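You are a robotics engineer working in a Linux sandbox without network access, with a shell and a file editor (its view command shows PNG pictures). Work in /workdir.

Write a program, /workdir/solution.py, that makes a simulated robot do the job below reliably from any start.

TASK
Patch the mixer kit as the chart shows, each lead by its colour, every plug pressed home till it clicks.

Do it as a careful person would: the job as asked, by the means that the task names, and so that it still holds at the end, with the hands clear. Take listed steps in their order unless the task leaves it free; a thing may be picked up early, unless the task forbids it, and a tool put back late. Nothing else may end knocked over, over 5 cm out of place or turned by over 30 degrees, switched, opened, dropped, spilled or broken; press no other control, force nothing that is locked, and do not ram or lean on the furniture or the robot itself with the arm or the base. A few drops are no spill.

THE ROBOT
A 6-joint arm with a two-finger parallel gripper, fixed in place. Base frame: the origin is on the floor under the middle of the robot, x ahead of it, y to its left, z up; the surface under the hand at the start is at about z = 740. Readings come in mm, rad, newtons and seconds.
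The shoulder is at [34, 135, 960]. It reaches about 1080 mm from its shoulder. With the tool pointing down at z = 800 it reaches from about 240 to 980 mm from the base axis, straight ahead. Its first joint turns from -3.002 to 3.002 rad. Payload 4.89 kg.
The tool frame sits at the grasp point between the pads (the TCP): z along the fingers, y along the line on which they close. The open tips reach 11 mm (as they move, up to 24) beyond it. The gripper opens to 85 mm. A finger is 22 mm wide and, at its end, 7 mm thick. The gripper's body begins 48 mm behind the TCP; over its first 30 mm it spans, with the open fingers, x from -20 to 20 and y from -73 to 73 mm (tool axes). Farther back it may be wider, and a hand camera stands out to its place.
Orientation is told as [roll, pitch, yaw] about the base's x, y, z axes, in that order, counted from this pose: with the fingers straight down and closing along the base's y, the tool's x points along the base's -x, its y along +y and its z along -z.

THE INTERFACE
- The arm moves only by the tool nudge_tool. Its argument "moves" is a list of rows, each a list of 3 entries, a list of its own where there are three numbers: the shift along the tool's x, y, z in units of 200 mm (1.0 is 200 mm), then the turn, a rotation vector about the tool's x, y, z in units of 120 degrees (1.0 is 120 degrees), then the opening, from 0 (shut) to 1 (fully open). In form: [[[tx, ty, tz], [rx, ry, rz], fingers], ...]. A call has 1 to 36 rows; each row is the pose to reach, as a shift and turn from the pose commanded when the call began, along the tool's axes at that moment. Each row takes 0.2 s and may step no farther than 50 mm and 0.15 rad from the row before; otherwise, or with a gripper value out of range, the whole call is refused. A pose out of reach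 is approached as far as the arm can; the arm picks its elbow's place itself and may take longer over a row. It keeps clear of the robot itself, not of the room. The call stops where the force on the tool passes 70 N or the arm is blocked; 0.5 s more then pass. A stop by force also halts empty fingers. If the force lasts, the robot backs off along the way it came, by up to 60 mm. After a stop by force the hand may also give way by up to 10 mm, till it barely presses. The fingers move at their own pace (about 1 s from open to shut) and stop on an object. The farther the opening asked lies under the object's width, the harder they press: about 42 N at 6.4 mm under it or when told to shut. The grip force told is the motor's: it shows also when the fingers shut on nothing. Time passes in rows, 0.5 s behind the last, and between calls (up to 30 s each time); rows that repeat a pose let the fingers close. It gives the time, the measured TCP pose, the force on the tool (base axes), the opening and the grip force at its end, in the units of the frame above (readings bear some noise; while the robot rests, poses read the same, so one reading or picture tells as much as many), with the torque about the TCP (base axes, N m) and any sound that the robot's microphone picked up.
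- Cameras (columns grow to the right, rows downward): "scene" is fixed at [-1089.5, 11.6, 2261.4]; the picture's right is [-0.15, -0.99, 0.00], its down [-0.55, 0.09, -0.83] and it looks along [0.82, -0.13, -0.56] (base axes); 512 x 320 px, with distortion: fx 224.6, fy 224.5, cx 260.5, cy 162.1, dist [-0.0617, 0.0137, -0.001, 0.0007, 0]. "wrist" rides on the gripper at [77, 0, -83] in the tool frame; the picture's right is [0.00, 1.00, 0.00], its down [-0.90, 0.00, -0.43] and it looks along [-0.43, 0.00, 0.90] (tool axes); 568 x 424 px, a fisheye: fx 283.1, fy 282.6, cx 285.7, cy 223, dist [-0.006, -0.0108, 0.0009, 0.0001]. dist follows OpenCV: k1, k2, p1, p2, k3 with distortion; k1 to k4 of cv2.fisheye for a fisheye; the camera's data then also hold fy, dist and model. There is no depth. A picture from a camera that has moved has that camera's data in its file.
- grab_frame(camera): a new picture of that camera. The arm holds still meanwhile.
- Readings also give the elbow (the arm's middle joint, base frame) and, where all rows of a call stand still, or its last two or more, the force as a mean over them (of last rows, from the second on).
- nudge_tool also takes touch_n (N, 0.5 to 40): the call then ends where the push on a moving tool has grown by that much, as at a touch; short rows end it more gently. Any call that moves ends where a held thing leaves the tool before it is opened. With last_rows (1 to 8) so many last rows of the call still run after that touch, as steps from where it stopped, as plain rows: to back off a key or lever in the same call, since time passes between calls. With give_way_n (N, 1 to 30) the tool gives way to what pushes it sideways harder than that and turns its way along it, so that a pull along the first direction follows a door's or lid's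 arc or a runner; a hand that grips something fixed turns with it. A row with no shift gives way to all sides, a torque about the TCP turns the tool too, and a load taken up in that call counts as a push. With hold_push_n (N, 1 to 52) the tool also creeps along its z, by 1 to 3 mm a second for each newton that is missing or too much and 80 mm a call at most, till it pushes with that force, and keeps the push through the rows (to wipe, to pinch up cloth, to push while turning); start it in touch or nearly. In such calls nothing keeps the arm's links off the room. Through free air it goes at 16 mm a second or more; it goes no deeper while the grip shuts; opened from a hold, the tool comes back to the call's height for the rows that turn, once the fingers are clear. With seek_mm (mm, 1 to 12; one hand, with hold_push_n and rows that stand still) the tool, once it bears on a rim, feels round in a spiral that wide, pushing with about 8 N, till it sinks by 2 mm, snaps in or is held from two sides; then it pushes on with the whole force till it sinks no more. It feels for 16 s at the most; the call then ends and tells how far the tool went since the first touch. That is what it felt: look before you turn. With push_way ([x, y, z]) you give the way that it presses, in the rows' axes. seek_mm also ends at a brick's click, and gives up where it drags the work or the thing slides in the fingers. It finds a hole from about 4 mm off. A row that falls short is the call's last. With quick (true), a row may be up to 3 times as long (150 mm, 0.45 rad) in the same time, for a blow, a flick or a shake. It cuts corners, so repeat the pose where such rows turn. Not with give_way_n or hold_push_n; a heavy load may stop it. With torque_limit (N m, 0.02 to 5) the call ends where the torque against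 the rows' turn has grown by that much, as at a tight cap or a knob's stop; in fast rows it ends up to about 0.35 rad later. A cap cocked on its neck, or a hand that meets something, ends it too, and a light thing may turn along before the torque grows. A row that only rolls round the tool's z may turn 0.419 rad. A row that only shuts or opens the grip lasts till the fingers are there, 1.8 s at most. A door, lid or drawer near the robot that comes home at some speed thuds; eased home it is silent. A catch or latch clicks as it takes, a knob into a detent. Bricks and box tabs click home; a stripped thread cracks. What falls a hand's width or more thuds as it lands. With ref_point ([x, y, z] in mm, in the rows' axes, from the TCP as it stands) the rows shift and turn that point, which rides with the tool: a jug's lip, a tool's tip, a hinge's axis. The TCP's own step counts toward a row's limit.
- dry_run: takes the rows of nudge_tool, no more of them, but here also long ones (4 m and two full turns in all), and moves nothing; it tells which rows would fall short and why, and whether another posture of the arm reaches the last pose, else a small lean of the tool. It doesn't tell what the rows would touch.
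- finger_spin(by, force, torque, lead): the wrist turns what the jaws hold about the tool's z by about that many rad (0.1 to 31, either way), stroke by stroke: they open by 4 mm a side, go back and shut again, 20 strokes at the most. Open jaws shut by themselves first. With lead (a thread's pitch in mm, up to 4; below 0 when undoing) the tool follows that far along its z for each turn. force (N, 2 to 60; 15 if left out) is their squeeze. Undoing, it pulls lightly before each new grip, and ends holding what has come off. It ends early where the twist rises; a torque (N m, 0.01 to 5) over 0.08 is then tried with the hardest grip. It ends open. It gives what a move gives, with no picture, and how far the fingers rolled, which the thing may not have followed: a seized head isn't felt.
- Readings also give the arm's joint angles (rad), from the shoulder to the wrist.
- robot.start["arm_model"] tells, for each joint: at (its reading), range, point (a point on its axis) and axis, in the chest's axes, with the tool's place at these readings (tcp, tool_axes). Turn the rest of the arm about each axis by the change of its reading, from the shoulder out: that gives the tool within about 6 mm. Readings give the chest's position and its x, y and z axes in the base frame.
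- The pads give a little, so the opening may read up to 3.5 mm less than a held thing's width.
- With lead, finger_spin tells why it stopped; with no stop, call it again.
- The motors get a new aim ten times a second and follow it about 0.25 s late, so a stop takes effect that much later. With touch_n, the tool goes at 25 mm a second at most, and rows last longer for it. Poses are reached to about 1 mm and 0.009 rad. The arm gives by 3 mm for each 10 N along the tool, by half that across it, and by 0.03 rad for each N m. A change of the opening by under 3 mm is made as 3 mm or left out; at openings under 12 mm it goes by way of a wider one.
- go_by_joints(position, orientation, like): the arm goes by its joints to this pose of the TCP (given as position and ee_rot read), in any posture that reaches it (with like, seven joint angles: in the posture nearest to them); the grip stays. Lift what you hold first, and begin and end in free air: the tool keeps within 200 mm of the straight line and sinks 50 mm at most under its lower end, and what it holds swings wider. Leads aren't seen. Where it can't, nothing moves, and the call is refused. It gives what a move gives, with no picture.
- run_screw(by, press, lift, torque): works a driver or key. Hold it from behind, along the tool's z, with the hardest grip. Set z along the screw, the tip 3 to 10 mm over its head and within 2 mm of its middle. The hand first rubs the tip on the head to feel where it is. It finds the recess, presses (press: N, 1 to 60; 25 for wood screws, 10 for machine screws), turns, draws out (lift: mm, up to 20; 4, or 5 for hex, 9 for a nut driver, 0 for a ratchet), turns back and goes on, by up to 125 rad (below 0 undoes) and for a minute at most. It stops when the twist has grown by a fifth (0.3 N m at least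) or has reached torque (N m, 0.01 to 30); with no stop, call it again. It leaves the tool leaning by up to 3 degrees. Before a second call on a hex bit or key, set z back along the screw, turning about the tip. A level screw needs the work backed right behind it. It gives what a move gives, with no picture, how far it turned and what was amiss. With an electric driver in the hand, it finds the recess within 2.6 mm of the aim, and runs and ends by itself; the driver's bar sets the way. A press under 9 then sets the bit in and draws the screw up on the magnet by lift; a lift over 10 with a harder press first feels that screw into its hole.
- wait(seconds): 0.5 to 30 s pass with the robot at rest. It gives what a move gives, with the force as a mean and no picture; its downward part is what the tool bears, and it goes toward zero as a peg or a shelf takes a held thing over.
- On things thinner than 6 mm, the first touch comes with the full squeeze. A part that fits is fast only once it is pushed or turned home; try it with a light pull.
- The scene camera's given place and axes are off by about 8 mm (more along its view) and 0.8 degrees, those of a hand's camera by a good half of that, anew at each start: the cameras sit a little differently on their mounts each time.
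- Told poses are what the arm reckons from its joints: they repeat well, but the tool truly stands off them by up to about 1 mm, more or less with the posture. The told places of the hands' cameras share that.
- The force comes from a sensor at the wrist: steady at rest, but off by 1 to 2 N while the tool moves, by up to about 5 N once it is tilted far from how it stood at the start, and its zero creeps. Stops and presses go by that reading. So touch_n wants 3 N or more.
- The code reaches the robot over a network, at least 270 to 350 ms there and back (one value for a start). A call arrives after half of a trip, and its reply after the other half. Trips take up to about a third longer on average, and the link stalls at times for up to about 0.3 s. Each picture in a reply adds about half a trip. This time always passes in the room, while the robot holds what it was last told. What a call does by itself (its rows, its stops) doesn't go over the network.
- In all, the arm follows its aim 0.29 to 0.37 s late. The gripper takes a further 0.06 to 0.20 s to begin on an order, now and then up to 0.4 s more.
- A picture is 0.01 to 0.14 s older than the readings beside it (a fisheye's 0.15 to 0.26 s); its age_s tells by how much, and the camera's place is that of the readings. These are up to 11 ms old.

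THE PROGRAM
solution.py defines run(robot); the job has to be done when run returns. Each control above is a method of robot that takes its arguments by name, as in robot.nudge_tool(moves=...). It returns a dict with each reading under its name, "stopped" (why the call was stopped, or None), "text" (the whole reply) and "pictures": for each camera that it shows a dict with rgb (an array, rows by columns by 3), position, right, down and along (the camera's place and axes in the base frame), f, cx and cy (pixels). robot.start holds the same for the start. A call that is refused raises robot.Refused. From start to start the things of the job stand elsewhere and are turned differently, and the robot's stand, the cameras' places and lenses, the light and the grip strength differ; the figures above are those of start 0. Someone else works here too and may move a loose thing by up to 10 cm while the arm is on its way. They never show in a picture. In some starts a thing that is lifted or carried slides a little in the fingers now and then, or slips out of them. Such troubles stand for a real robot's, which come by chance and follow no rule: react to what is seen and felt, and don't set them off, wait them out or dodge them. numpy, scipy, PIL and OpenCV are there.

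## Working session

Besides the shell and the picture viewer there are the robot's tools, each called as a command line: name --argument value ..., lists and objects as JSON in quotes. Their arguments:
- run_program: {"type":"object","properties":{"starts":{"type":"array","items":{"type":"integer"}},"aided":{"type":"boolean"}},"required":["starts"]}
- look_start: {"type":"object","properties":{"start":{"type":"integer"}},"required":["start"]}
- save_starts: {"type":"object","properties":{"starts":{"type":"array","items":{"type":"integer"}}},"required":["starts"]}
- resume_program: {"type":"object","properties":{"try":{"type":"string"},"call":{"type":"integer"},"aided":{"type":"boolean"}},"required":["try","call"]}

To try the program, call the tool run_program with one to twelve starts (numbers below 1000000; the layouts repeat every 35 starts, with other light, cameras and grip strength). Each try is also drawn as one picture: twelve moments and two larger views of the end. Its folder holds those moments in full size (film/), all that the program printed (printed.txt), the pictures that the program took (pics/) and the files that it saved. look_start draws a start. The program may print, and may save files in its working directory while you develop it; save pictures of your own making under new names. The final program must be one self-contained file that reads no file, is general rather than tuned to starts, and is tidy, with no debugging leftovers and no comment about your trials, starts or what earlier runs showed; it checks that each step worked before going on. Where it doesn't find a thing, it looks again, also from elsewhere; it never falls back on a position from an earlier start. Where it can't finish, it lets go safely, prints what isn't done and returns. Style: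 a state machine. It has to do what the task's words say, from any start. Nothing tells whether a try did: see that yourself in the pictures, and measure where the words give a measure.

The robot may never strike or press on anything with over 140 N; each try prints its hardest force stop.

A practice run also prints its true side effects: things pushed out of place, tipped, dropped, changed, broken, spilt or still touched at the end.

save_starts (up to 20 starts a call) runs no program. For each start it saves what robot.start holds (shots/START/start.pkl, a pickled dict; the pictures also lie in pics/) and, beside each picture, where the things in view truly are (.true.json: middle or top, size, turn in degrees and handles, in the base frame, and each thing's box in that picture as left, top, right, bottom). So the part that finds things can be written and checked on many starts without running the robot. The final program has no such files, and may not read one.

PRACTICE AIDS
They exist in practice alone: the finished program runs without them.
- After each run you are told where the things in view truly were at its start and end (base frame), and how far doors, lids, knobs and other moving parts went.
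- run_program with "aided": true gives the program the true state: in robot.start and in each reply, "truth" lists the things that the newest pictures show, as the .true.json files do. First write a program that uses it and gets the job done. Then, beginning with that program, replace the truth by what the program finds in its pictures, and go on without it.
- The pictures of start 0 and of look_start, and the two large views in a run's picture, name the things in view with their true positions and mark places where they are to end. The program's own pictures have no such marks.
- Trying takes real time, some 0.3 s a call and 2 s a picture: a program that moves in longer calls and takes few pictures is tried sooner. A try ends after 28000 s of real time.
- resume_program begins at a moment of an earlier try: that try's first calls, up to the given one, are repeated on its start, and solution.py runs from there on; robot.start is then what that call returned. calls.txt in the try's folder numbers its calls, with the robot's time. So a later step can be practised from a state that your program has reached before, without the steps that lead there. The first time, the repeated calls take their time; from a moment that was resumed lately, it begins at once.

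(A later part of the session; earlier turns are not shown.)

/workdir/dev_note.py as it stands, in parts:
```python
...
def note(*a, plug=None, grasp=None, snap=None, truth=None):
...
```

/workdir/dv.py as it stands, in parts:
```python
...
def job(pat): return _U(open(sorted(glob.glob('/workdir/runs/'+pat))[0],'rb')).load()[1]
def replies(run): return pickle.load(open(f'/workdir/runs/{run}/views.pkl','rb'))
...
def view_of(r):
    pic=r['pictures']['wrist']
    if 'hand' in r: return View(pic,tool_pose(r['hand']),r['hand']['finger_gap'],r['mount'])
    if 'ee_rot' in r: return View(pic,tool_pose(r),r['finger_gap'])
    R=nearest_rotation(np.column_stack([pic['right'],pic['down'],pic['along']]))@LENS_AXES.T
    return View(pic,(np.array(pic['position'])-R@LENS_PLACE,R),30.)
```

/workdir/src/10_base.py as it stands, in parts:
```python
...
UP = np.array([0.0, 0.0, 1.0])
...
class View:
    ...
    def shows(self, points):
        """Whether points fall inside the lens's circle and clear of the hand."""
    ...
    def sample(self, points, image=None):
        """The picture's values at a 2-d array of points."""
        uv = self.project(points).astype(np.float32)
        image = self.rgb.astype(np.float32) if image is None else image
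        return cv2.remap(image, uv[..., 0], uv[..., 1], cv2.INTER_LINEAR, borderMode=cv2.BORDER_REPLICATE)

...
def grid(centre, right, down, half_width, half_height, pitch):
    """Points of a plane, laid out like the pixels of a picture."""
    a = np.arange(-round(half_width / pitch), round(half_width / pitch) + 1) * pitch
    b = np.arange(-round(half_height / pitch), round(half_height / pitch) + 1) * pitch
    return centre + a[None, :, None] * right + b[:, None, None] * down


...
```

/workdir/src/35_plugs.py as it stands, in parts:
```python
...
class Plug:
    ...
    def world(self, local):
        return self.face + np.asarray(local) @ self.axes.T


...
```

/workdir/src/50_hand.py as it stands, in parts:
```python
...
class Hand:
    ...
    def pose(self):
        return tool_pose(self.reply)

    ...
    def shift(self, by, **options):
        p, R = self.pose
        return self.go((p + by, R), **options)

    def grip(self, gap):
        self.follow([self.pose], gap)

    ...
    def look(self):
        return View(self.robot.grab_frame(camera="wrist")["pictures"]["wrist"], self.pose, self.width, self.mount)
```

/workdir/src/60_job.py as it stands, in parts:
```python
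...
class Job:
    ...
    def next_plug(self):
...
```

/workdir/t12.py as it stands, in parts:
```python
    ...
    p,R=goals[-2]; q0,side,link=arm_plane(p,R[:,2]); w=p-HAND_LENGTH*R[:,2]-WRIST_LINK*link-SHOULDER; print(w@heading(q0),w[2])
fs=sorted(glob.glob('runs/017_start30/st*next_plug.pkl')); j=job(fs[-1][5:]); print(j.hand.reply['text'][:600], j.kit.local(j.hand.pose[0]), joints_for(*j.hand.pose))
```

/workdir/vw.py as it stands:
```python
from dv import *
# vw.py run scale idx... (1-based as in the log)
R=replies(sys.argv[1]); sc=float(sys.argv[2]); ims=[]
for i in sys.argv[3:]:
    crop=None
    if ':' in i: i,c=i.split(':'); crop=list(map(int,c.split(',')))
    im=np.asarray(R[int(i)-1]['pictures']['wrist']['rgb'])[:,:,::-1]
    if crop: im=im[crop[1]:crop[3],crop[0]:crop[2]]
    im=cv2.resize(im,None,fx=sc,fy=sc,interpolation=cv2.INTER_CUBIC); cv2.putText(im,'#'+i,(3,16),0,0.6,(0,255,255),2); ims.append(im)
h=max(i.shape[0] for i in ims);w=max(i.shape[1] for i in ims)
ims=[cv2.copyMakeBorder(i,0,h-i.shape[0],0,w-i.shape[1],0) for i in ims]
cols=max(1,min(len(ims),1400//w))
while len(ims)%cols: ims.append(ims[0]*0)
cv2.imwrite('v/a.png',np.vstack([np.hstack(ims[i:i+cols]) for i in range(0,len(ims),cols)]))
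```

```bash
cd /workdir && sed -n 268,338p src/60_job.py; cat src/50_hand.py; cat dev_tail.py dev_note.py build.sh sm.sh lg.sh
```

```text
        if self.hand.popped:
            return self.inspect
        for tries, (colour, sockets) in itertools.product(TRIES, self.routes.items()):
            socket = next((name for name in sockets if name not in self.room.seated), None)
            if socket is not None and self.attempts[socket] < tries:
                self.colour, self.socket, self.inspected = colour, socket, False
                self.attempts[socket] += 1
                self.fumbles += 1
                note("=====", colour, socket)
                return self.unplug if self.tether is not None and self.fumbles > 3 else self.search
        return self.finish if self.inspected else self.inspect

    def inspect(self):
        """See that every plug that clicked is still in its socket."""
        self.hand.popped, self.inspected = False, True
        views = [self.look_at(self.kit.world([u, 60, 60]), 340, [self.front + side, self.front], 0.45)
                 for u, side in ((60, -0.7), (160, 0.0), (260, 0.7))]
        views = [view for view in views if view is not None]
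        for socket, colour in list(self.room.seated.items()):
            if views and not plug_stands(views, self.kit, socket, colour):
                note("CHECK FAILED", socket)
                self.room.unseat(socket)
        return self.next_plug

    def search(self):
        stations = [self.kit.world([u, v, 0]) for u, v in SEARCH_STATIONS]
        if self.colour in self.last_seen:
            known = at_height(self.last_seen[self.colour], self.kit.table)
            stations = [known] + sorted(stations, key=lambda station: np.linalg.norm(station - known))
        for station in stations[:4] if self.tether else stations:
            view = self.look_at(station, 360, self.front + np.array([0, 0.8, -0.8, 1.6, -1.6]), 0.1)
            if view is None:
                continue
            found = self.loose_plugs(view, station, 280)
            self.last_seen.update({plug.colour: plug.middle for plug in found[::-1]})
            plans = [(self.plan(plug, [other for other in found if other is not plug]), plug)
                     for plug in found if plug.colour == self.colour]
            plans = [((plan[0] if plan else 50) + 12 * count_near(plug.middle, self.mistaken), plug)
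                     for plan, plug in plans if plan or self.room.support(plug.face) == self.kit.table]
            note("search", self.kit.local(station)[:2], [self.kit.local(p.middle)[:2].round() for p in found if p.colour == self.colour], [c for c, _ in plans])
            if plans:
                self.view, self.plug = view, min(plans, key=lambda item: item[0])[1]
                self.neighbours = [other for other in found if other is not self.plug]
                return self.measure
        note("NOT FOUND", truth=self)
        if self.tether is not None:
            return self.unplug
        self.attempts[self.socket] += 3
        return self.next_plug

    def measure(self):
        spotted = self.plug
        self.close_views = [view for view in (self.side_view(spotted, side) for side in (1, -1)) if view is not None]
        if self.close_views:
            self.plug, share = fit_any_roll([self.view] + self.close_views, level_by_parallax(spotted, self.view, self.close_views))
            note("measured", share, len(self.close_views), math.degrees(wrap(self.plug.angles[0] - self.kit.pose[3])), math.degrees(self.plug.angles[2]), plug=self.plug)
            self.neighbours = [fit_plug([self.view] + self.close_views, other, 0.3)[0]
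                               if np.linalg.norm(other.middle - spotted.middle) < 60 else other for other in self.neighbours]
            cables = cable_litter([self.view] + self.close_views, self.plug, self.kit.table)
            plan = self.plan(self.plug, self.neighbours, cables) if share > 0.6 else None
            note(" litter", len(cables), plan and plan[0])
            if plan is not None:
                _, self.grasp, self.rest = plan
                return self.pick_up
        self.mistaken.append(spotted.middle)
        return self.next_plug

    def unplug(self):
        """The lead's free plug can't be had: take the seated one out again, so as to draw the free one forward."""
        hand, socket = self.hand, self.tether
        pose, grasp = self.holds[socket]


# ---------------------------------------------------------------- moving the hand

FULL_GAP, LOOK_GAP = 85.0, 30.0
GIVE = np.array([0.15, 0.15, 0.4])


class Hand:
    """The robot's controls in terms of poses in the base frame."""

    def __init__(self, robot):
        self.robot = robot
        self.reply = robot.start
        self.gap = self.reply["finger_gap"]
        self.mount, self.tare = np.zeros(6), np.zeros(3)
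        self.clicked = self.popped = False

    @property
    def pose(self):
        return tool_pose(self.reply)

    @property
    def force(self):
        return np.array(self.reply["wrist_force"], float)

    @property
    def width(self):
        return self.reply["finger_gap"]

    def rows(self, poses):
        """The poses as rows from the present one; the turns run on past half a turn instead of flipping round."""
        (p0, R0), rows, last = self.pose, [], np.zeros(3)
        for p, R in poses:
            short = rotvec_of(R0.T @ R)
            long = short * (1 - 2 * math.pi / max(np.linalg.norm(short), 0.5))
            last = min(short, long, key=lambda rotvec: np.linalg.norm(rotvec - last))
            rows.append([(R0.T @ (p - p0) / 200).tolist(), (last / math.radians(120)).tolist(), min(1.0, self.gap / FULL_GAP)])
        return rows

    def can_follow(self, poses):
        """Whether the arm gets through the poses without meeting the robot's own body."""
        return "would fall short" not in self.robot.dry_run(moves=self.rows(poses[::-math.ceil(len(poses) / 36)][::-1]))

    def can_reach(self, pose):
        poses = between(self.pose, pose, step=120.0, angle=0.4)
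        return not re.search(rf"^[^(]*\b{len(poses)}\b", self.robot.dry_run(moves=self.rows(poses)).get("would fall short", ""))

    def follow(self, poses, gap=None, **options):
        """Run through the poses; False if the robot stopped on the way or fell short."""
        self.gap = self.gap if gap is None else gap
        for i in range(0, len(poses), 36):
            self.reply = self.robot.nudge_tool(moves=self.rows(poses[i:i + 36]), **options)
            heard = str(self.reply.get("heard"))
            self.clicked |= "snap" in heard or "click" in heard
            self.popped |= "pop" in heard
            if self.reply["stopped"] or np.linalg.norm(self.pose[0] - poses[i:i + 36][-1][0]) > 10:
                return False
        return True

    def go(self, *goals, gap=None, step=40.0, **options):
        poses = [self.pose]
        for goal in goals:
            poses += between(poses[-1], goal, step=step)
        return self.follow(poses[1:], gap, **options)

    def shift(self, by, **options):
        p, R = self.pose
        return self.go((p + by, R), **options)

    def grip(self, gap):
        self.follow([self.pose], gap)

    def press_down(self, force, shifts=np.zeros((8, 3)), **options):
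        """Bear down with a force while the hand goes through some level shifts."""
        p, R = self.pose
        self.follow([(p + shift, R) for shift in shifts], hold_push_n=force, push_way=(-R[2]).tolist(), **options)

    def ease(self):
        """Let the arm's springiness off, so that the tool stays where it is but no longer pushes."""
        for _ in range(3):
            if self.force[2] - self.tare[2] > 2.5:
                self.shift(GIVE * (self.force - self.tare))

    def look(self):
        return View(self.robot.grab_frame(camera="wrist")["pictures"]["wrist"], self.pose, self.width, self.mount)


RESUME = None
SNAP = False
KEEP = ("next_plug", "carry", "aim", "lay_down", "pick_up", "measure")
HOOKS = {}


import pickle, time as _time
np.set_printoptions(precision=1, suppress=True, linewidth=200)
DEV = {"n": 0, "truth": [], "views": []}
_look = Hand.look
def _dev_look(self):
    r = self.robot.grab_frame(camera="wrist")
    DEV["truth"] = r.get("truth", []); DEV["hand"] = self
    r["hand"] = self.reply; r["mount"] = self.mount; r["call"] = self.robot.n
    DEV["views"].append(r)
    return View(r["pictures"]["wrist"], self.pose, self.width, self.mount)
Hand.look = _dev_look
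def _fmt(a):
    if isinstance(a, (float, np.floating)): return f"{a:.2f}"
    if isinstance(a, (list, tuple)): return "[" + " ".join(_fmt(x) for x in a) + "]"
    return str(a)
def _true(colour, mid):
    T = [t for t in DEV["truth"] if t["name"] == colour + " plug"]
    return min(T, key=lambda t: np.linalg.norm(np.array(t["centre"]) - mid), default=None)
def note(*a, plug=None, grasp=None, snap=None, truth=None):
    s = " ".join(_fmt(x) for x in a)
    if grasp is not None:
        p, R = DEV["hand"].pose
        way = R @ grasp.axes[:, 0]; c = p + R @ grasp.face + way * (grasp.plug.shape["nose"] - 40) / 2
        t = _true(grasp.plug.colour, c)
        if t: s += f" | inhand err(way,across,top) {(np.array(t['centre']) - c) @ R @ grasp.axes} tilt {t['tilt']}"
    if plug is not None:
        c = plug.along((plug.shape["nose"] - 40) / 2); t = _true(plug.colour, c)
        s += f" ang {np.degrees(plug.angles)} z {plug.middle[2]:.1f}"
        if t: s += f" | err {(c - t['centre']) @ plug.axes} true yaw {t['yaw'] + 90} tilt {t['tilt']}"
    if truth is not None:
        s += " | " + " ".join(f"{truth.kit.local(t['centre']).round()} t{t['tilt']}" for t in DEV["truth"] if t["name"] == truth.colour + " plug")
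    if snap is not None and SNAP:
        j = snap; k = j.kit
        v = j.look_at(k.world([160, 70, 0]), 470, [j.front], 0.15)
        if v is not None:
            im = np.clip(v.sample(grid(k.world([160, 0, 30]), k.u, -k.v, 440, 290, 2.0)), 0, 255).astype(np.uint8)[:, :, ::-1].copy()
            cv2.putText(im, f"{j.colour} {j.socket} {a[0]}", (3, 284), 0, 0.5, (0, 0, 255)); cv2.imwrite(f"snap{DEV['n']:02d}.png", im); DEV["n"] += 1
    with open("log.txt", "a") as f: print(f"{DEV['hand'].reply['time']:.0f}s #{len(DEV['views'])} c{DEV['hand'].robot.n}" if "hand" in DEV else "", s, file=f)
class _Counting:
    def __init__(s, r, n): s.r, s.n, s.start, s.Refused = r, n, r.start, r.Refused
    def __getattr__(s, k):
        def f(**kw):
            s.n += 1
            r = getattr(s.r, k)(**kw)
            if k == "dry_run":
                if "would fall short" in r: print(s.n, "DRY", r["text"][-150:], file=open("replies.txt", "a"))
            elif k != "grab_frame":
                with open("replies.txt", "a") as f:
                    m = kw.get("moves", [[[0, 0, 0], 0, 0]])
                    print(s.n, k, len(m), np.array(m[-1][0]) * 200, {a: b for a, b in kw.items() if a not in ("moves", "push_way")}, "|", r["position"], r["wrist_force"], r["finger_gap"], r.get("heard"), r["stopped"],
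                          [l for l in r["text"].split("\n") if l.startswith("out of")], file=f)
            return r
        return f
class _P(pickle.Pickler):
    def persistent_id(s, o):
        if isinstance(o, _Counting): return "ROBOT"
        if isinstance(o, type) and globals().get(o.__name__) is o: return o.__name__
class _U(pickle.Unpickler):
    def persistent_load(s, i): return s.robot if i == "ROBOT" else globals()[i]
def run(robot):
    import glob
    robot = _Counting(robot, RESUME[1] if RESUME else 0)
    if RESUME:
        f = sorted(glob.glob(f"/workdir/runs/{RESUME[0]}/st{RESUME[1]:03d}_*.pkl"))[0]
        u = _U(open(f, "rb")); u.robot = robot; name, job = u.load(); job.hand.reply = robot.start; DEV["hand"] = job.hand
        for k, v in Job(robot).__dict__.items(): job.__dict__.setdefault(k, v)
    else:
        job = Job(robot); name = "find_kit"
    state = getattr(job, name)
    try:
        k = 0
        while state is not None:
            if state.__name__ in KEEP:
                k += 1
                with open(f"st{robot.n:03d}_{k:03d}_{state.__name__}.pkl", "wb") as f: _P(f).dump((state.__name__, job))
            if state.__name__ in HOOKS: state = HOOKS[state.__name__](job)
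            else:
                try: state = state()
                except (robot.Refused, ValueError, IndexError, cv2.error):
                    import traceback; print(traceback.format_exc()[-700:]); note("EXCEPTION FAILED")
                    state = job.report if state == job.give_up else job.recover
    finally:
        pickle.dump(DEV["views"], open("views.pkl", "wb"))
        print("END", len(job.room.seated) if job.room else None)
#!/bin/bash
cd /workdir
if [ "$1" = final ]; then cat src/*.py | grep -v '^\s*note(' > solution.py; else cat src/*.py dev_tail.py dev_note.py > solution.py; fi
python -c "import ast;ast.parse(open('solution.py').read())" && wc -l solution.py
#!/bin/bash
# summary of notable events of runs
for r in "$@"; do echo "== $r"; ./lg.sh $r 170 | awk '
/=====/{cur=$4" "$5$6; tag=$1" "$2; n[cur]++; if(n[cur]>1)print tag,"RETRY",cur; next}
/ tow /{tow=$4" "$5}
/measured/{ if(tow!=""){print "   land",cur,"aim",tow,"got",got,"yaw",$6,"roll",$7,"tilt",$NF; tow=""}; if($4<0.75)print cur,$0 ; next}
/search/{ if(match($0,/\[\[[^]]*\]/)) got=substr($0,RSTART+1,RLENGTH-1); next}
/ aim /{ s=$4; gsub(/\[/,"",s); if(s+0>3||s+0<-3||$6+0>6||$6+0<-6||$7+0<0.6)print cur,$0; next}
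/released False|TOUCHED|MISSED|SWEEP|SEEK|REGRIP|WITHDRAW|PUT BACK|UNPLUG|NOT FOUND|MOVED|FAILED|no way|no tow|no swing|let go|pulled|POP|CHECK|push (38|44)/{print cur,$0}
/hover/{ if($NF!="None")print cur,$0}
' | cut -c1-150; done
#!/bin/bash
# compact log
sed -E 's/^[0-9]+s //; s/ +/ /g; s/\[ /[/g; s/ \]/]/g; s/ ang \[[^]]*\] z [0-9.]+//; s/inhand err\(way,across,top\)/ih/; s/true yaw [-0-9.]+ //; s/\.00//g' runs/$1/log.txt | cut -c1-${2:-150}
```

```bash
cd /workdir && ./lg.sh 028_start9 160 | head -70; ls runs/028_start9 | head -50
```

```text
#6 c16 kit [416.7 496.4 740.3 5.5] 0.20 37 base [59.8 -645.4 -0.3]
#8 c22 routes {'green': ['ROUTER', 'NETWORK'], 'black': ['ENCODER', 'PROGRAM'], 'yellow': ['CAMERA B', 'IN 3'], 'red': ['CAMERA A', 'IN 2'], 'blue': ['CAMERA C'
#8 c22 ===== green ROUTER
#9 c25 search [-170. 110.] [] []
#10 c28 search [500. 110.] [[479. 31.] [482. 10.]] [26.43 26.36]
#12 c34 rolls [[0.82 12] [0.67 -41] [0.66 39] [0.82 92]]
#12 c34 measured 0.82 2 -167.58 11.92 | err [-0.1 -0.3 1.7] tilt 90
#12 c34 litter 496 30.16
#12 c34 grasp 0 16.20 True True
#13 c39 gripped 4 35.80 | err [-0.5 -0.1 1.6] tilt 90
#13 c42 let go 4 None
#13 c44 laid
#13 c44 ===== green ROUTER
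#14 c47 search [384.8 -129.8] [] []
#15 c50 search [450. -110.] [] []
#16 c53 search [160. -120.] [] []
#17 c56 search [500. 110.] [] []
#18 c59 search [160. 110.] [] []
#19 c62 search [660. 60.] [] []
#20 c65 search [-130. -110.] [] []
#21 c68 search [-170. 110.] [] []
#22 c71 search [-330. 60.] [] []
#22 c71 NOT FOUND | 
#22 c71 ===== green ROUTER
#23 c74 search [384.8 -129.8] [] []
#24 c77 search [450. -110.] [] []
#25 c80 search [160. -120.] [] []
#26 c83 search [500. 110.] [] []
#27 c86 search [160. 110.] [] []
#28 c89 search [660. 60.] [] []
#29 c92 search [-130. -110.] [] []
#30 c95 search [-170. 110.] [] []
#31 c98 search [-330. 60.] [] []
#31 c98 NOT FOUND | 
#31 c98 ===== black ENCODER
#32 c101 search [461. 102.] [[474. 136.] [462. 102.]] [2.33 1.15]
#34 c107 rolls [[0.96 -3] [0.93 -9] [0.80 31] [0.76 92]]
#34 c107 measured 0.96 2 172.10 -3.03 | err [0.1 0.2 -0.3] tilt 90
#34 c107 litter 122 1.49
#34 c107 grasp 55 32 False False
#35 c111 TOUCHED [-0.1 -0.1 1.1] [3.8 0.1 -1.5]
#35 c113 gripped 20 36 | err [0. 0.3 0.3] tilt 90
#35 c115 tow [340.3 -290.1 6.] 167.68 53
#35 c117 hover -90 20 [0.2 -2.2 -0.5] None
#37 c121 aim [0.2 0.1] 2.18 0.64 | ih [1.2 0.7 0.1] tilt 3
#37 c121 mouth True [0.1 0.2 0.5]
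#37 c123 enter 2.02 [2.2 -0.8 -0.4]
#37 c124 try 3.68
#37 c125 push 14 3.79 [0.2 -0.4] [1.2 -2.8 14.9] None
#37 c126 push 20 5.39 [0.4 -0.4] [1. -3.2 18.9] None
#37 c127 push 26 9.19 [0.3 -0.3] [0.7 -3.7 21.4] snap
#37 c131 released True [1.3 -2.4 -1.5] None 234.31
#37 c131 ===== black PROGRAM
#38 c134 search [335.9 -276.8] [[354. -171.]] [1.70]
#40 c140 rolls [[0.89 0] [0.83 -8] [0.83 12] [0.64 89]]
#40 c140 measured 0.89 2 -70.41 -0.19 | err [0.3 -0.1 0.] tilt 82
#40 c140 litter 0 1.71
#40 c140 grasp 60 36 False False
#41 c145 gripped 20 35.70 | err [0.4 -0.1 -0.1] tilt 82
#41 c148 hover 90 20 [-0.5 2.5 2.2] None
#43 c152 aim [-1.4 0.1] 6.42 0.80 | ih [-0.3 -0.5 -1.1] tilt 8
#43 c152 mouth True [-0.9 0.3 -0.4]
#43 c154 enter -0.73 [-1.9 2.7 2.6]
#43 c155 SEEK 1.13 [0.1 0.9 -1.1] None
#43 c156 push 14 1.13 [0.1 1.] [3.3 -5.2 13.5] None
#43 c157 push 20 3.09 [0.1 0.7] [3.4 -3.8 19.6] None
#43 c158 push 26 7.60 [0.2 0.9] [3.5 -0.5 25.2] snap
#43 c162 released False [-0.1 1.7 1.9] None 85.11
#43 c162 ===== yellow CAMERA B
#44 c165 search [-108.1 174.] [[-109. 175.] [-99. 218.]] [2.28 25.75]
calls.txt
film
film.png
log.txt
pics
printed.txt
replies.txt
solution.py
st022_001_next_plug.pkl
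st028_002_measure.pkl
st034_003_pick_up.pkl
st039_004_lay_down.pkl
st044_005_next_plug.pkl
st071_006_next_plug.pkl
st098_007_next_plug.pkl
st101_008_measure.pkl
st107_009_pick_up.pkl
st113_010_carry.pkl
st117_011_aim.pkl
st131_012_next_plug.pkl
st134_013_measure.pkl
st140_014_pick_up.pkl
st145_015_carry.pkl
st148_016_aim.pkl
st162_017_next_plug.pkl
st165_018_measure.pkl
st171_019_pick_up.pkl
st176_020_lay_down.pkl
st181_021_next_plug.pkl
st184_022_measure.pkl
st191_023_pick_up.pkl
st196_024_lay_down.pkl
st201_025_next_plug.pkl
st204_026_measure.pkl
st210_027_pick_up.pkl
st215_028_carry.pkl
st220_029_aim.pkl
st231_030_next_plug.pkl
st234_031_measure.pkl
st240_032_pick_up.pkl
st246_033_carry.pkl
st249_034_aim.pkl
st261_035_next_plug.pkl
st264_036_measure.pkl
st270_037_pick_up.pkl
st275_038_carry.pkl
st280_039_next_plug.pkl
st283_040_measure.pkl
st289_041_pick_up.pkl
st294_042_carry.pkl
```

```bash
cd /workdir && awk '$1>=34 && $1<=48' runs/028_start9/replies.txt | cut -c1-220; python vw.py 028_start9 1.2 9 12 13
```

```text
36 nudge_tool 5 [  5.3 -97.1  63.1] {} | [800.4, 144.0, 793.8] [-1.1, 1.7, 0.2] 16.4 None None []
38 nudge_tool 3 [-0.1  0.6 23.9] {'touch_n': 4} | [798.0, 140.0, 770.2] [0.0, 1.3, 1.3] 16.4 None None []
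39 nudge_tool 1 [0. 0. 0.] {} | [798.1, 140.0, 770.3] [-0.1, 1.2, 1.2] 4.0 None None []
41 nudge_tool 35 [ 166.1 -118.6    0.6] {} | [594.5, 131.1, 788.5] [-0.2, -0.4, 0.3] 4.0 None None []
42 nudge_tool 4 [ 0.  0. 22.] {'touch_n': 4} | [595.1, 131.5, 766.8] [0.1, 0.7, 0.8] 4.0 None None []
43 nudge_tool 1 [0. 0. 0.] {} | [595.0, 131.5, 766.7] [0.2, 0.6, 0.3] 16.0 None None []
44 nudge_tool 2 [ -0.1  -0.1 -60. ] {} | [594.6, 131.5, 826.9] [1.0, 0.5, -0.8] 16.0 None None []
46 nudge_tool 13 [  -1.    32.2 -180.9] {} | [618.5, 153.6, 1007.8] [-0.1, 0.5, 0.3] 30.0 thud, thud None []
```

View /workdir/v/a.png

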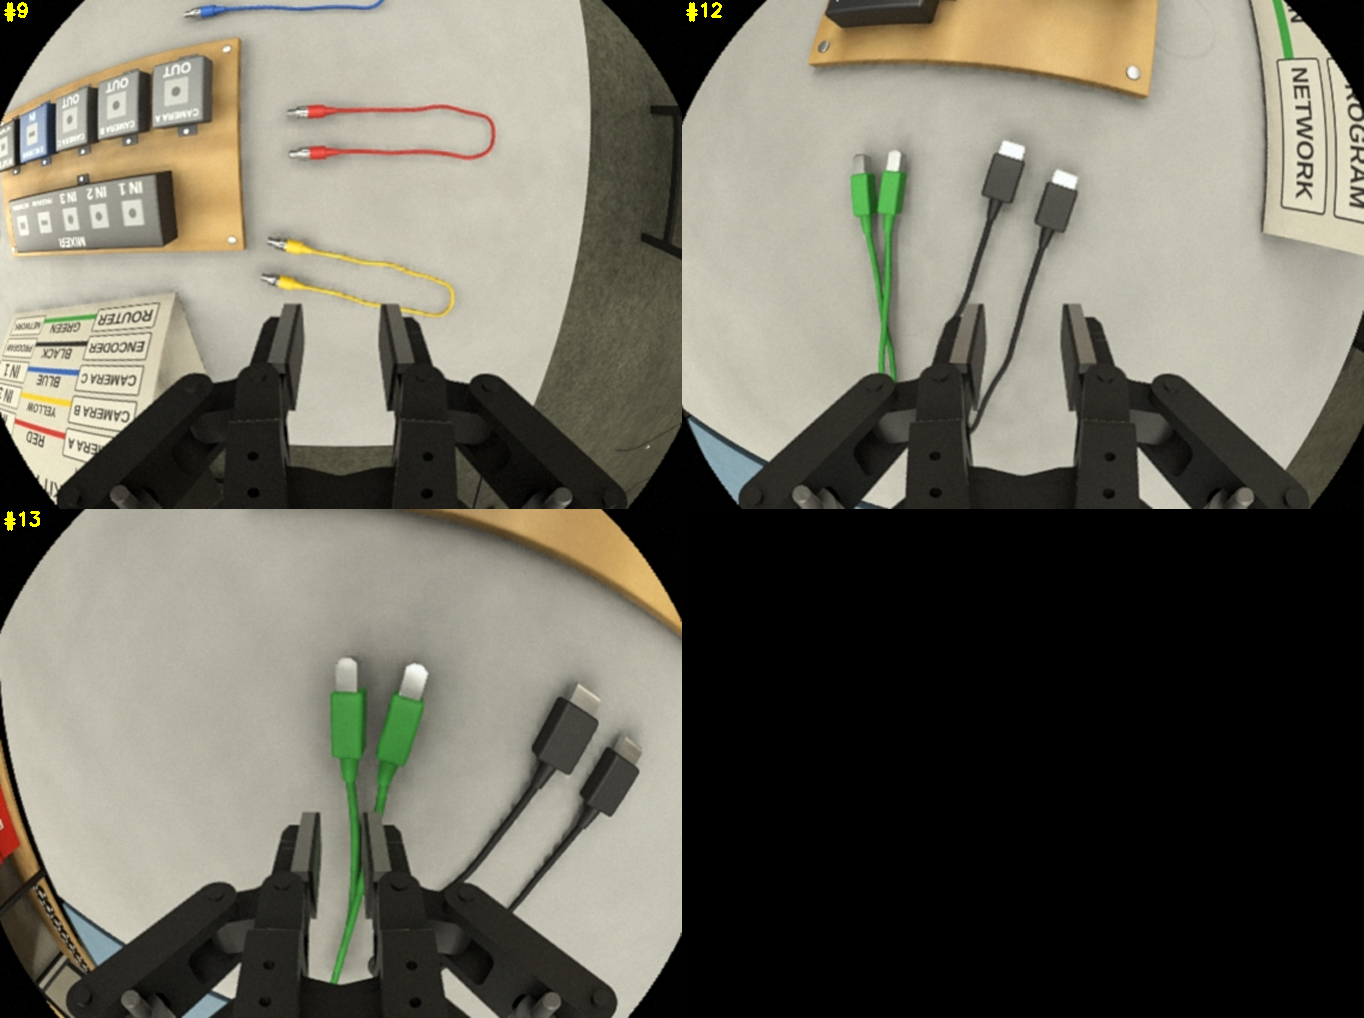

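```bash
cd /workdir && cat > dev_tail.py <<'EOF'


RESUME = ("028_start9", 39)
SNAP = False
KEEP = ("next_plug", "carry", "aim", "lay_down", "pick_up", "measure")
def _h_let_go(j):
    h = j.hand
    def shot(tag):
        v = h.look()
        note(tag, h.pose[0], truth=j)
        r = h.robot.grab_frame(camera="scene")
        note("  scene", [(np.array(t["centre"]).round()) for t in r.get("truth", []) if t["name"] == "green plug"])
    shot("before")
    h.grip(j.grasp.gap); shot("open")
    h.shift(30 * UP); shot("up30")
    h.shift(30 * UP); shot("up60")
    h.shift(60 * UP); shot("up120")
    h.shift(100 * UP); shot("up220")
    return None
HOOKS = {"let_go": _h_let_go}
EOF
./build.sh
```

```text
1907 solution.py
```

resume_program --try "028_start9" --call 39 --aided true

```text
start 9: the program ran to its end; ended at 79 s after 20 calls; force stops 0; side effects: none; picture: runs/029_start9/film.png
truly, at the start (base frame, mm): red lead middle [272.0, 710.0, 743.0]; red plug middle [342.0, 615.0, 747.0], turned -133.0 degrees; red plug middle [372.0, 647.0, 747.0], turned -133.0 degrees; yellow lead middle [422.0, 810.0, 743.0]; yellow plug middle [463.0, 698.0, 747.0], turned -149.0 degrees; yellow plug middle [501.0, 720.0, 747.0], turned -149.0 degrees; blue lead middle [240.0, 506.0, 743.0]; blue plug middle [300.0, 404.0, 747.0], turned -139.0 degrees; blue plug middle [333.0, 433.0, 747.0], turned -139.0 degrees; black lead middle [897.0, 151.0, 743.0]; black plug middle [814.0, 238.0, 746.0], turned 37.0 degrees; black plug middle [847.0, 254.0, 746.0], turned 37.0 degrees
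truly, at the end (base frame, mm): black lead middle [897.0, 151.0, 743.0]; black plug middle [814.0, 238.0, 746.0], turned 37.0 degrees; black plug middle [847.0, 254.0, 746.0], turned 37.0 degrees; green lead middle [643.0, 51.0, 744.0]; green plug middle [572.0, 161.0, 746.0], turned 25.0 degrees; green plug middle [554.0, -47.0, 746.0], turned 137.0 degrees
END 0
```

```bash
cd /workdir && ./lg.sh 029_start9 200; cat runs/029_start9/replies.txt | cut -c1-200; python vw.py 029_start9 0.8 1 2 3 4 5 6
```

```text
#1 c43 before [595.1 131.6 767.4] | [345. -130. 7.] t90 [483. -285. 6.] t90
#1 c44 scene [[567. 160. 747.] [554. -47. 746.]]
#2 c46 open [595.1 131.5 766.4] | [345. -125. 6.] t90 [483. -285. 6.] t90
#2 c47 scene [[571. 163. 746.] [554. -47. 746.]]
#3 c49 up30 [594.6 131.5 796.1] | [348. -125. 6.] t90 [483. -285. 6.] t90
#3 c50 scene [[572. 161. 746.] [554. -47. 746.]]
#4 c52 up60 [594.8 131.8 826.6] | [348. -125. 6.] t90 [483. -285. 6.] t90
#4 c53 scene [[572. 161. 746.] [554. -47. 746.]]
#5 c55 up120 [594.8 131.8 886.7] | [348. -125. 6.] t90 [483. -285. 6.] t90
#5 c56 scene [[572. 161. 746.] [554. -47. 746.]]
#6 c58 up220 [595.2 132.6 986.7] | [348. -125. 6.] t90 [483. -285. 6.] t90
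#6 c59 scene [[572. 161. 746.] [554. -47. 746.]]
41 nudge_tool 35 [ 166.1 -118.3    0.7] {} | [594.6, 131.8, 788.0] [0.1, 0.0, 0.1] 4.0 None None []
42 nudge_tool 4 [ 0.  0. 22.] {'touch_n': 4} | [595.1, 131.6, 767.4] [0.4, 0.5, 1.0] 4.0 None None []
45 nudge_tool 1 [0. 0. 0.] {} | [595.1, 131.5, 766.4] [0.3, 0.4, 0.7] 16.0 None None []
48 nudge_tool 1 [  0.    0.1 -30. ] {} | [594.6, 131.5, 796.1] [0.2, 0.3, -0.6] 16.0 None None []
51 nudge_tool 1 [  0.    0.1 -30. ] {} | [594.8, 131.8, 826.6] [0.6, 0.1, 0.0] 16.0 None None []
54 nudge_tool 2 [ -0.1   0.1 -60. ] {} | [594.8, 131.8, 886.7] [0.2, 0.1, -1.3] 16.0 None None []
57 nudge_tool 3 [   0.     0.2 -100. ] {} | [595.2, 132.6, 986.7] [0.5, 0.0, -0.2] 16.0 None None []
```

View /workdir/v/a.png

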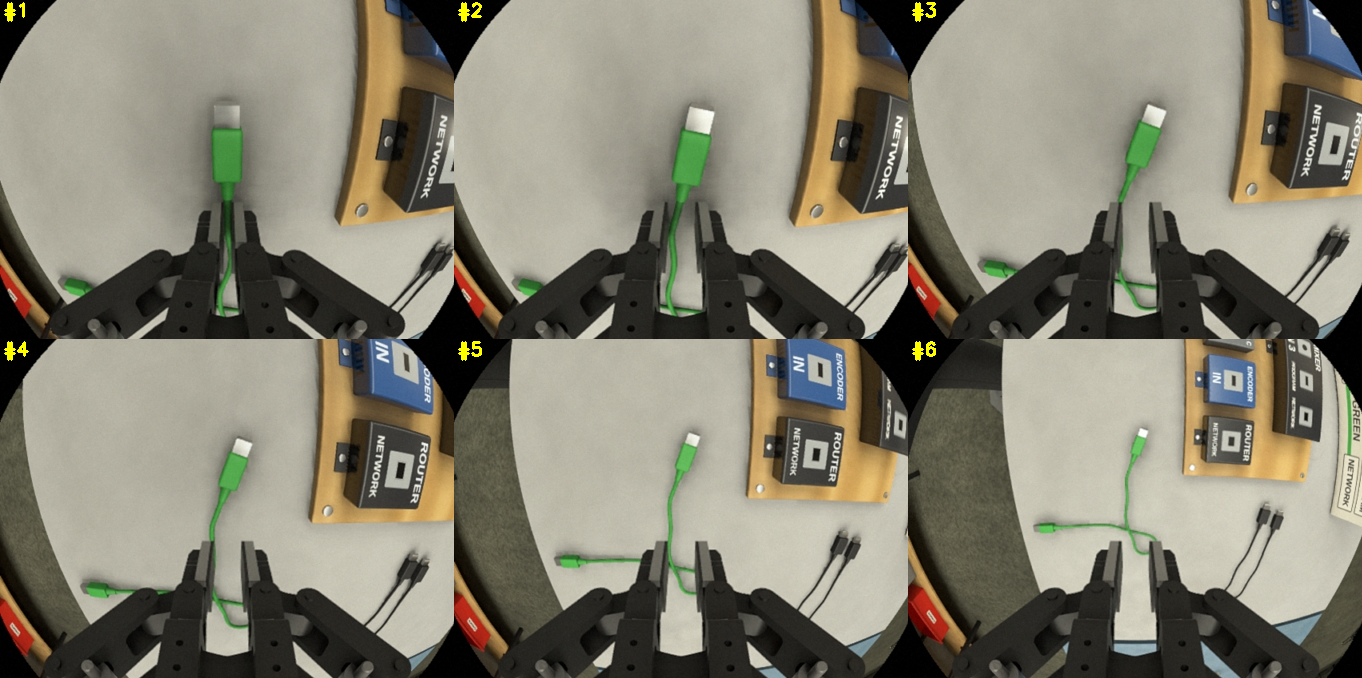

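```bash
cd /workdir && cat dv.py; ls runs | tr '\n' ' '
```

```text
import pickle,glob,re,sys
for f in sorted(glob.glob('/workdir/src/*.py')): exec(compile(open(f).read(),f,'exec'))
np.set_printoptions(precision=2,suppress=True,linewidth=160)
STARTS=[0,1,2,3,4,8,11,15,18,20,30,31]
def survey(s):
    D=dict(pickle.load(open(f'/workdir/runs/009_start{s}/survey.pkl','rb')))
    return {k:view_of(r) for k,r in D.items()},D
def calib(V):
    kit=recognise_kit(V['o2'])
    if kit is None: return None
    mount=np.zeros(6); vs=[V[k] for k in ('o2','c1','c2','c3','c4')]
    for reach in (12.,3.):
        S=sight_sockets(vs,kit,reach); kit,mount,miss=fit_kit(S,kit,mount)
        for v in V.values(): v.remount(mount)
    return kit,mount,miss,S
class _U(pickle.Unpickler):
    def persistent_load(s,i): return None if i=="ROBOT" else globals()[i]
def job(pat): return _U(open(sorted(glob.glob('/workdir/runs/'+pat))[0],'rb')).load()[1]
def replies(run): return pickle.load(open(f'/workdir/runs/{run}/views.pkl','rb'))
def zoom(view,box,sc,pts=(),col=(0,255,0)):
    x0,y0,x1,y1=box
    im=cv2.resize(view.rgb[y0:y1,x0:x1,::-1],None,fx=sc,fy=sc,interpolation=cv2.INTER_CUBIC)
    for q in (view.project(np.array(pts)) if len(pts) else []):
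        cv2.circle(im,(int(round((q[0]-x0+.5)*sc-.5)),int(round((q[1]-y0+.5)*sc-.5))),1,col,-1)
    return im
def note(*a,**k): pass

def view_of(r):
    pic=r['pictures']['wrist']
    if 'hand' in r: return View(pic,tool_pose(r['hand']),r['hand']['finger_gap'],r['mount'])
    if 'ee_rot' in r: return View(pic,tool_pose(r),r['finger_gap'])
    R=nearest_rotation(np.column_stack([pic['right'],pic['down'],pic['along']]))@LENS_AXES.T
    return View(pic,(np.array(pic['position'])-R@LENS_PLACE,R),30.)
002_start1 004_start31 005_start31 006_start31 007_start31 008_start31 009_start0 009_start1 009_start11 009_start15 009_start18 009_start2 009_start20 009_start3 009_start30 009_start31 009_start4 009_start8 010_start30 011_start30 012_start30 013_start30 014_start30 015_start30 016_start30 017_start0 017_start30 018_start0 018_start30 019_start0 019_start30 020_start0 020_start30 021_start30 022_start1 022_start2 022_start3 022_start4 023_start1 024_start1 025_start2 025_start5 025_start6 025_start7 026_start5 026_start6 027_start11 027_start15 027_start6 027_start8 028_start10 028_start12 028_start13 028_start31 028_start9 029_start9 
```

```bash
cd /workdir && cat > t_table.py <<'EOF'
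from dv import *
import warnings; warnings.simplefilter('ignore')
ims=[]
for run in sys.argv[1:]:
    j=job(run+'/st*next_plug.pkl'); k=j.kit
    pts=grid(k.world([160,0,0]),k.u,-k.v,380,280,4.0) if 0 else None
    U,V=np.meshgrid(np.arange(-560,900,4.),np.arange(520,-520,-4.))
    P=k.world(np.stack([U,V,0*U],-1).reshape(-1,3))
    acc=[]
    for r in replies(run):
        v=view_of(r)
        if v.place[2]<k.table+250: continue
        s=v.sample(P).reshape(-1,3).astype(float); s[~v.shows(P)]=np.nan; acc.append(s)
    im=np.nan_to_num(np.nanmedian(acc,axis=0)).reshape(U.shape+(3,)).astype(np.uint8)[:,:,::-1].copy()
    for v in (-200,-300,-400): cv2.line(im,(0,int((520-v)/4)),(im.shape[1],int((520-v)/4)),(0,0,255),1)
    cv2.putText(im,run,(3,14),0,.5,(0,255,255)); ims.append(im)
while len(ims)%4: ims.append(ims[0]*0)
cv2.imwrite('v/a.png',np.vstack([np.hstack(ims[i:i+4]) for i in range(0,len(ims),4)]))
EOF
python t_table.py 025_start2 025_start5 025_start7 027_start11 027_start15 027_start6 027_start8 028_start10 028_start12 028_start13 028_start31 028_start9
```

```text
Traceback (most recent call last):
  File "/workdir/t_table.py", line 13, in <module>
    s=v.sample(P).reshape(-1,3).astype(float); s[~v.shows(P)]=np.nan; acc.append(s)
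      ~~~~~~~~^^^
  File "/workdir/src/10_base.py", line 201, in sample
    return cv2.remap(image, uv[..., 0], uv[..., 1], cv2.INTER_LINEAR, borderMode=cv2.BORDER_REPLICATE)
           ~~~~~~~~~^^^^^^^^^^^^^^^^^^^^^^^^^^^^^^^^^^^^^^^^^^^^^^^^^^^^^^^^^^^^^^^^^^^^^^^^^^^^^^^^^^
cv2.error: OpenCV(4.12.0) /io/opencv/modules/imgproc/src/imgwarp.cpp:1713: error: (-215:Assertion failed) dst.cols < SHRT_MAX && dst.rows < SHRT_MAX && src.cols < SHRT_MAX && src.rows < SHRT_MAX in function 'remap'
```

View /workdir/v/a.png

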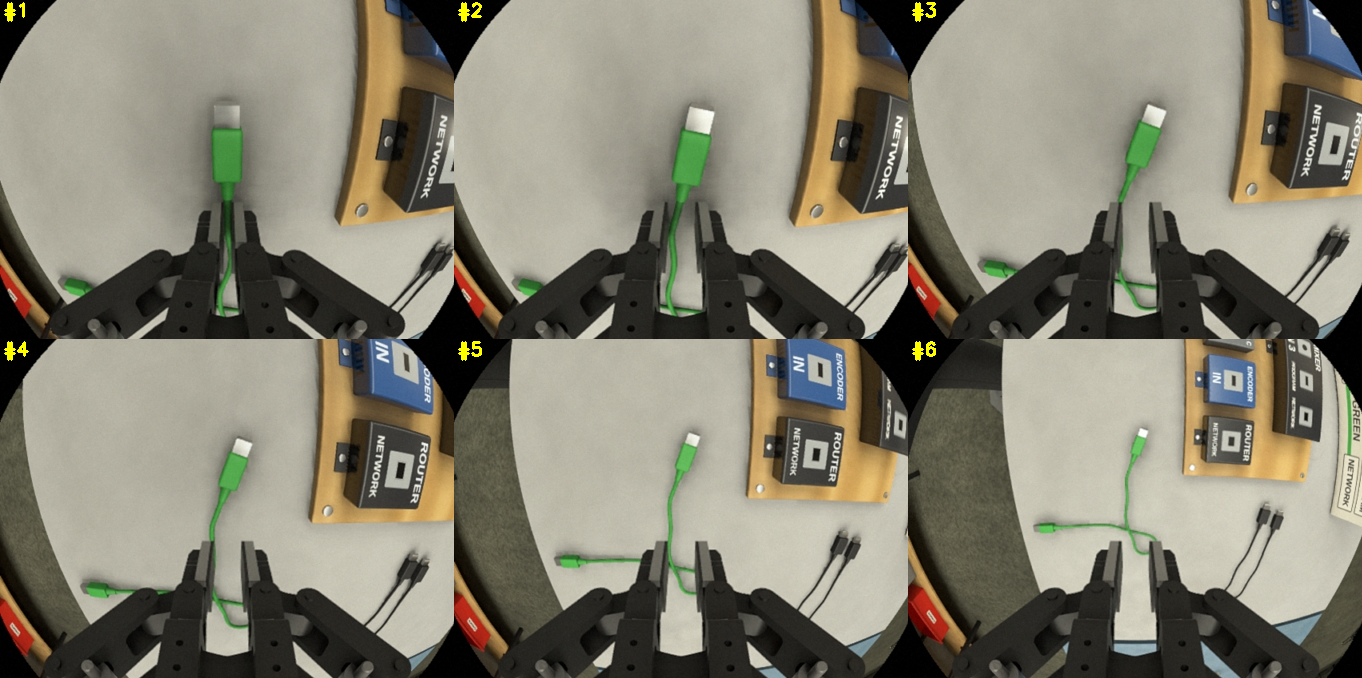

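```bash
cd /workdir && sed -i 's/s=v.sample(P).reshape/s=v.sample(P.reshape(U.shape+(3,))).reshape/' t_table.py && python t_table.py 025_start2 025_start5 025_start7 027_start11 027_start15 027_start6 027_start8 028_start10 028_start12 028_start13 028_start31 028_start9 && echo ok
```

```text
ok
```

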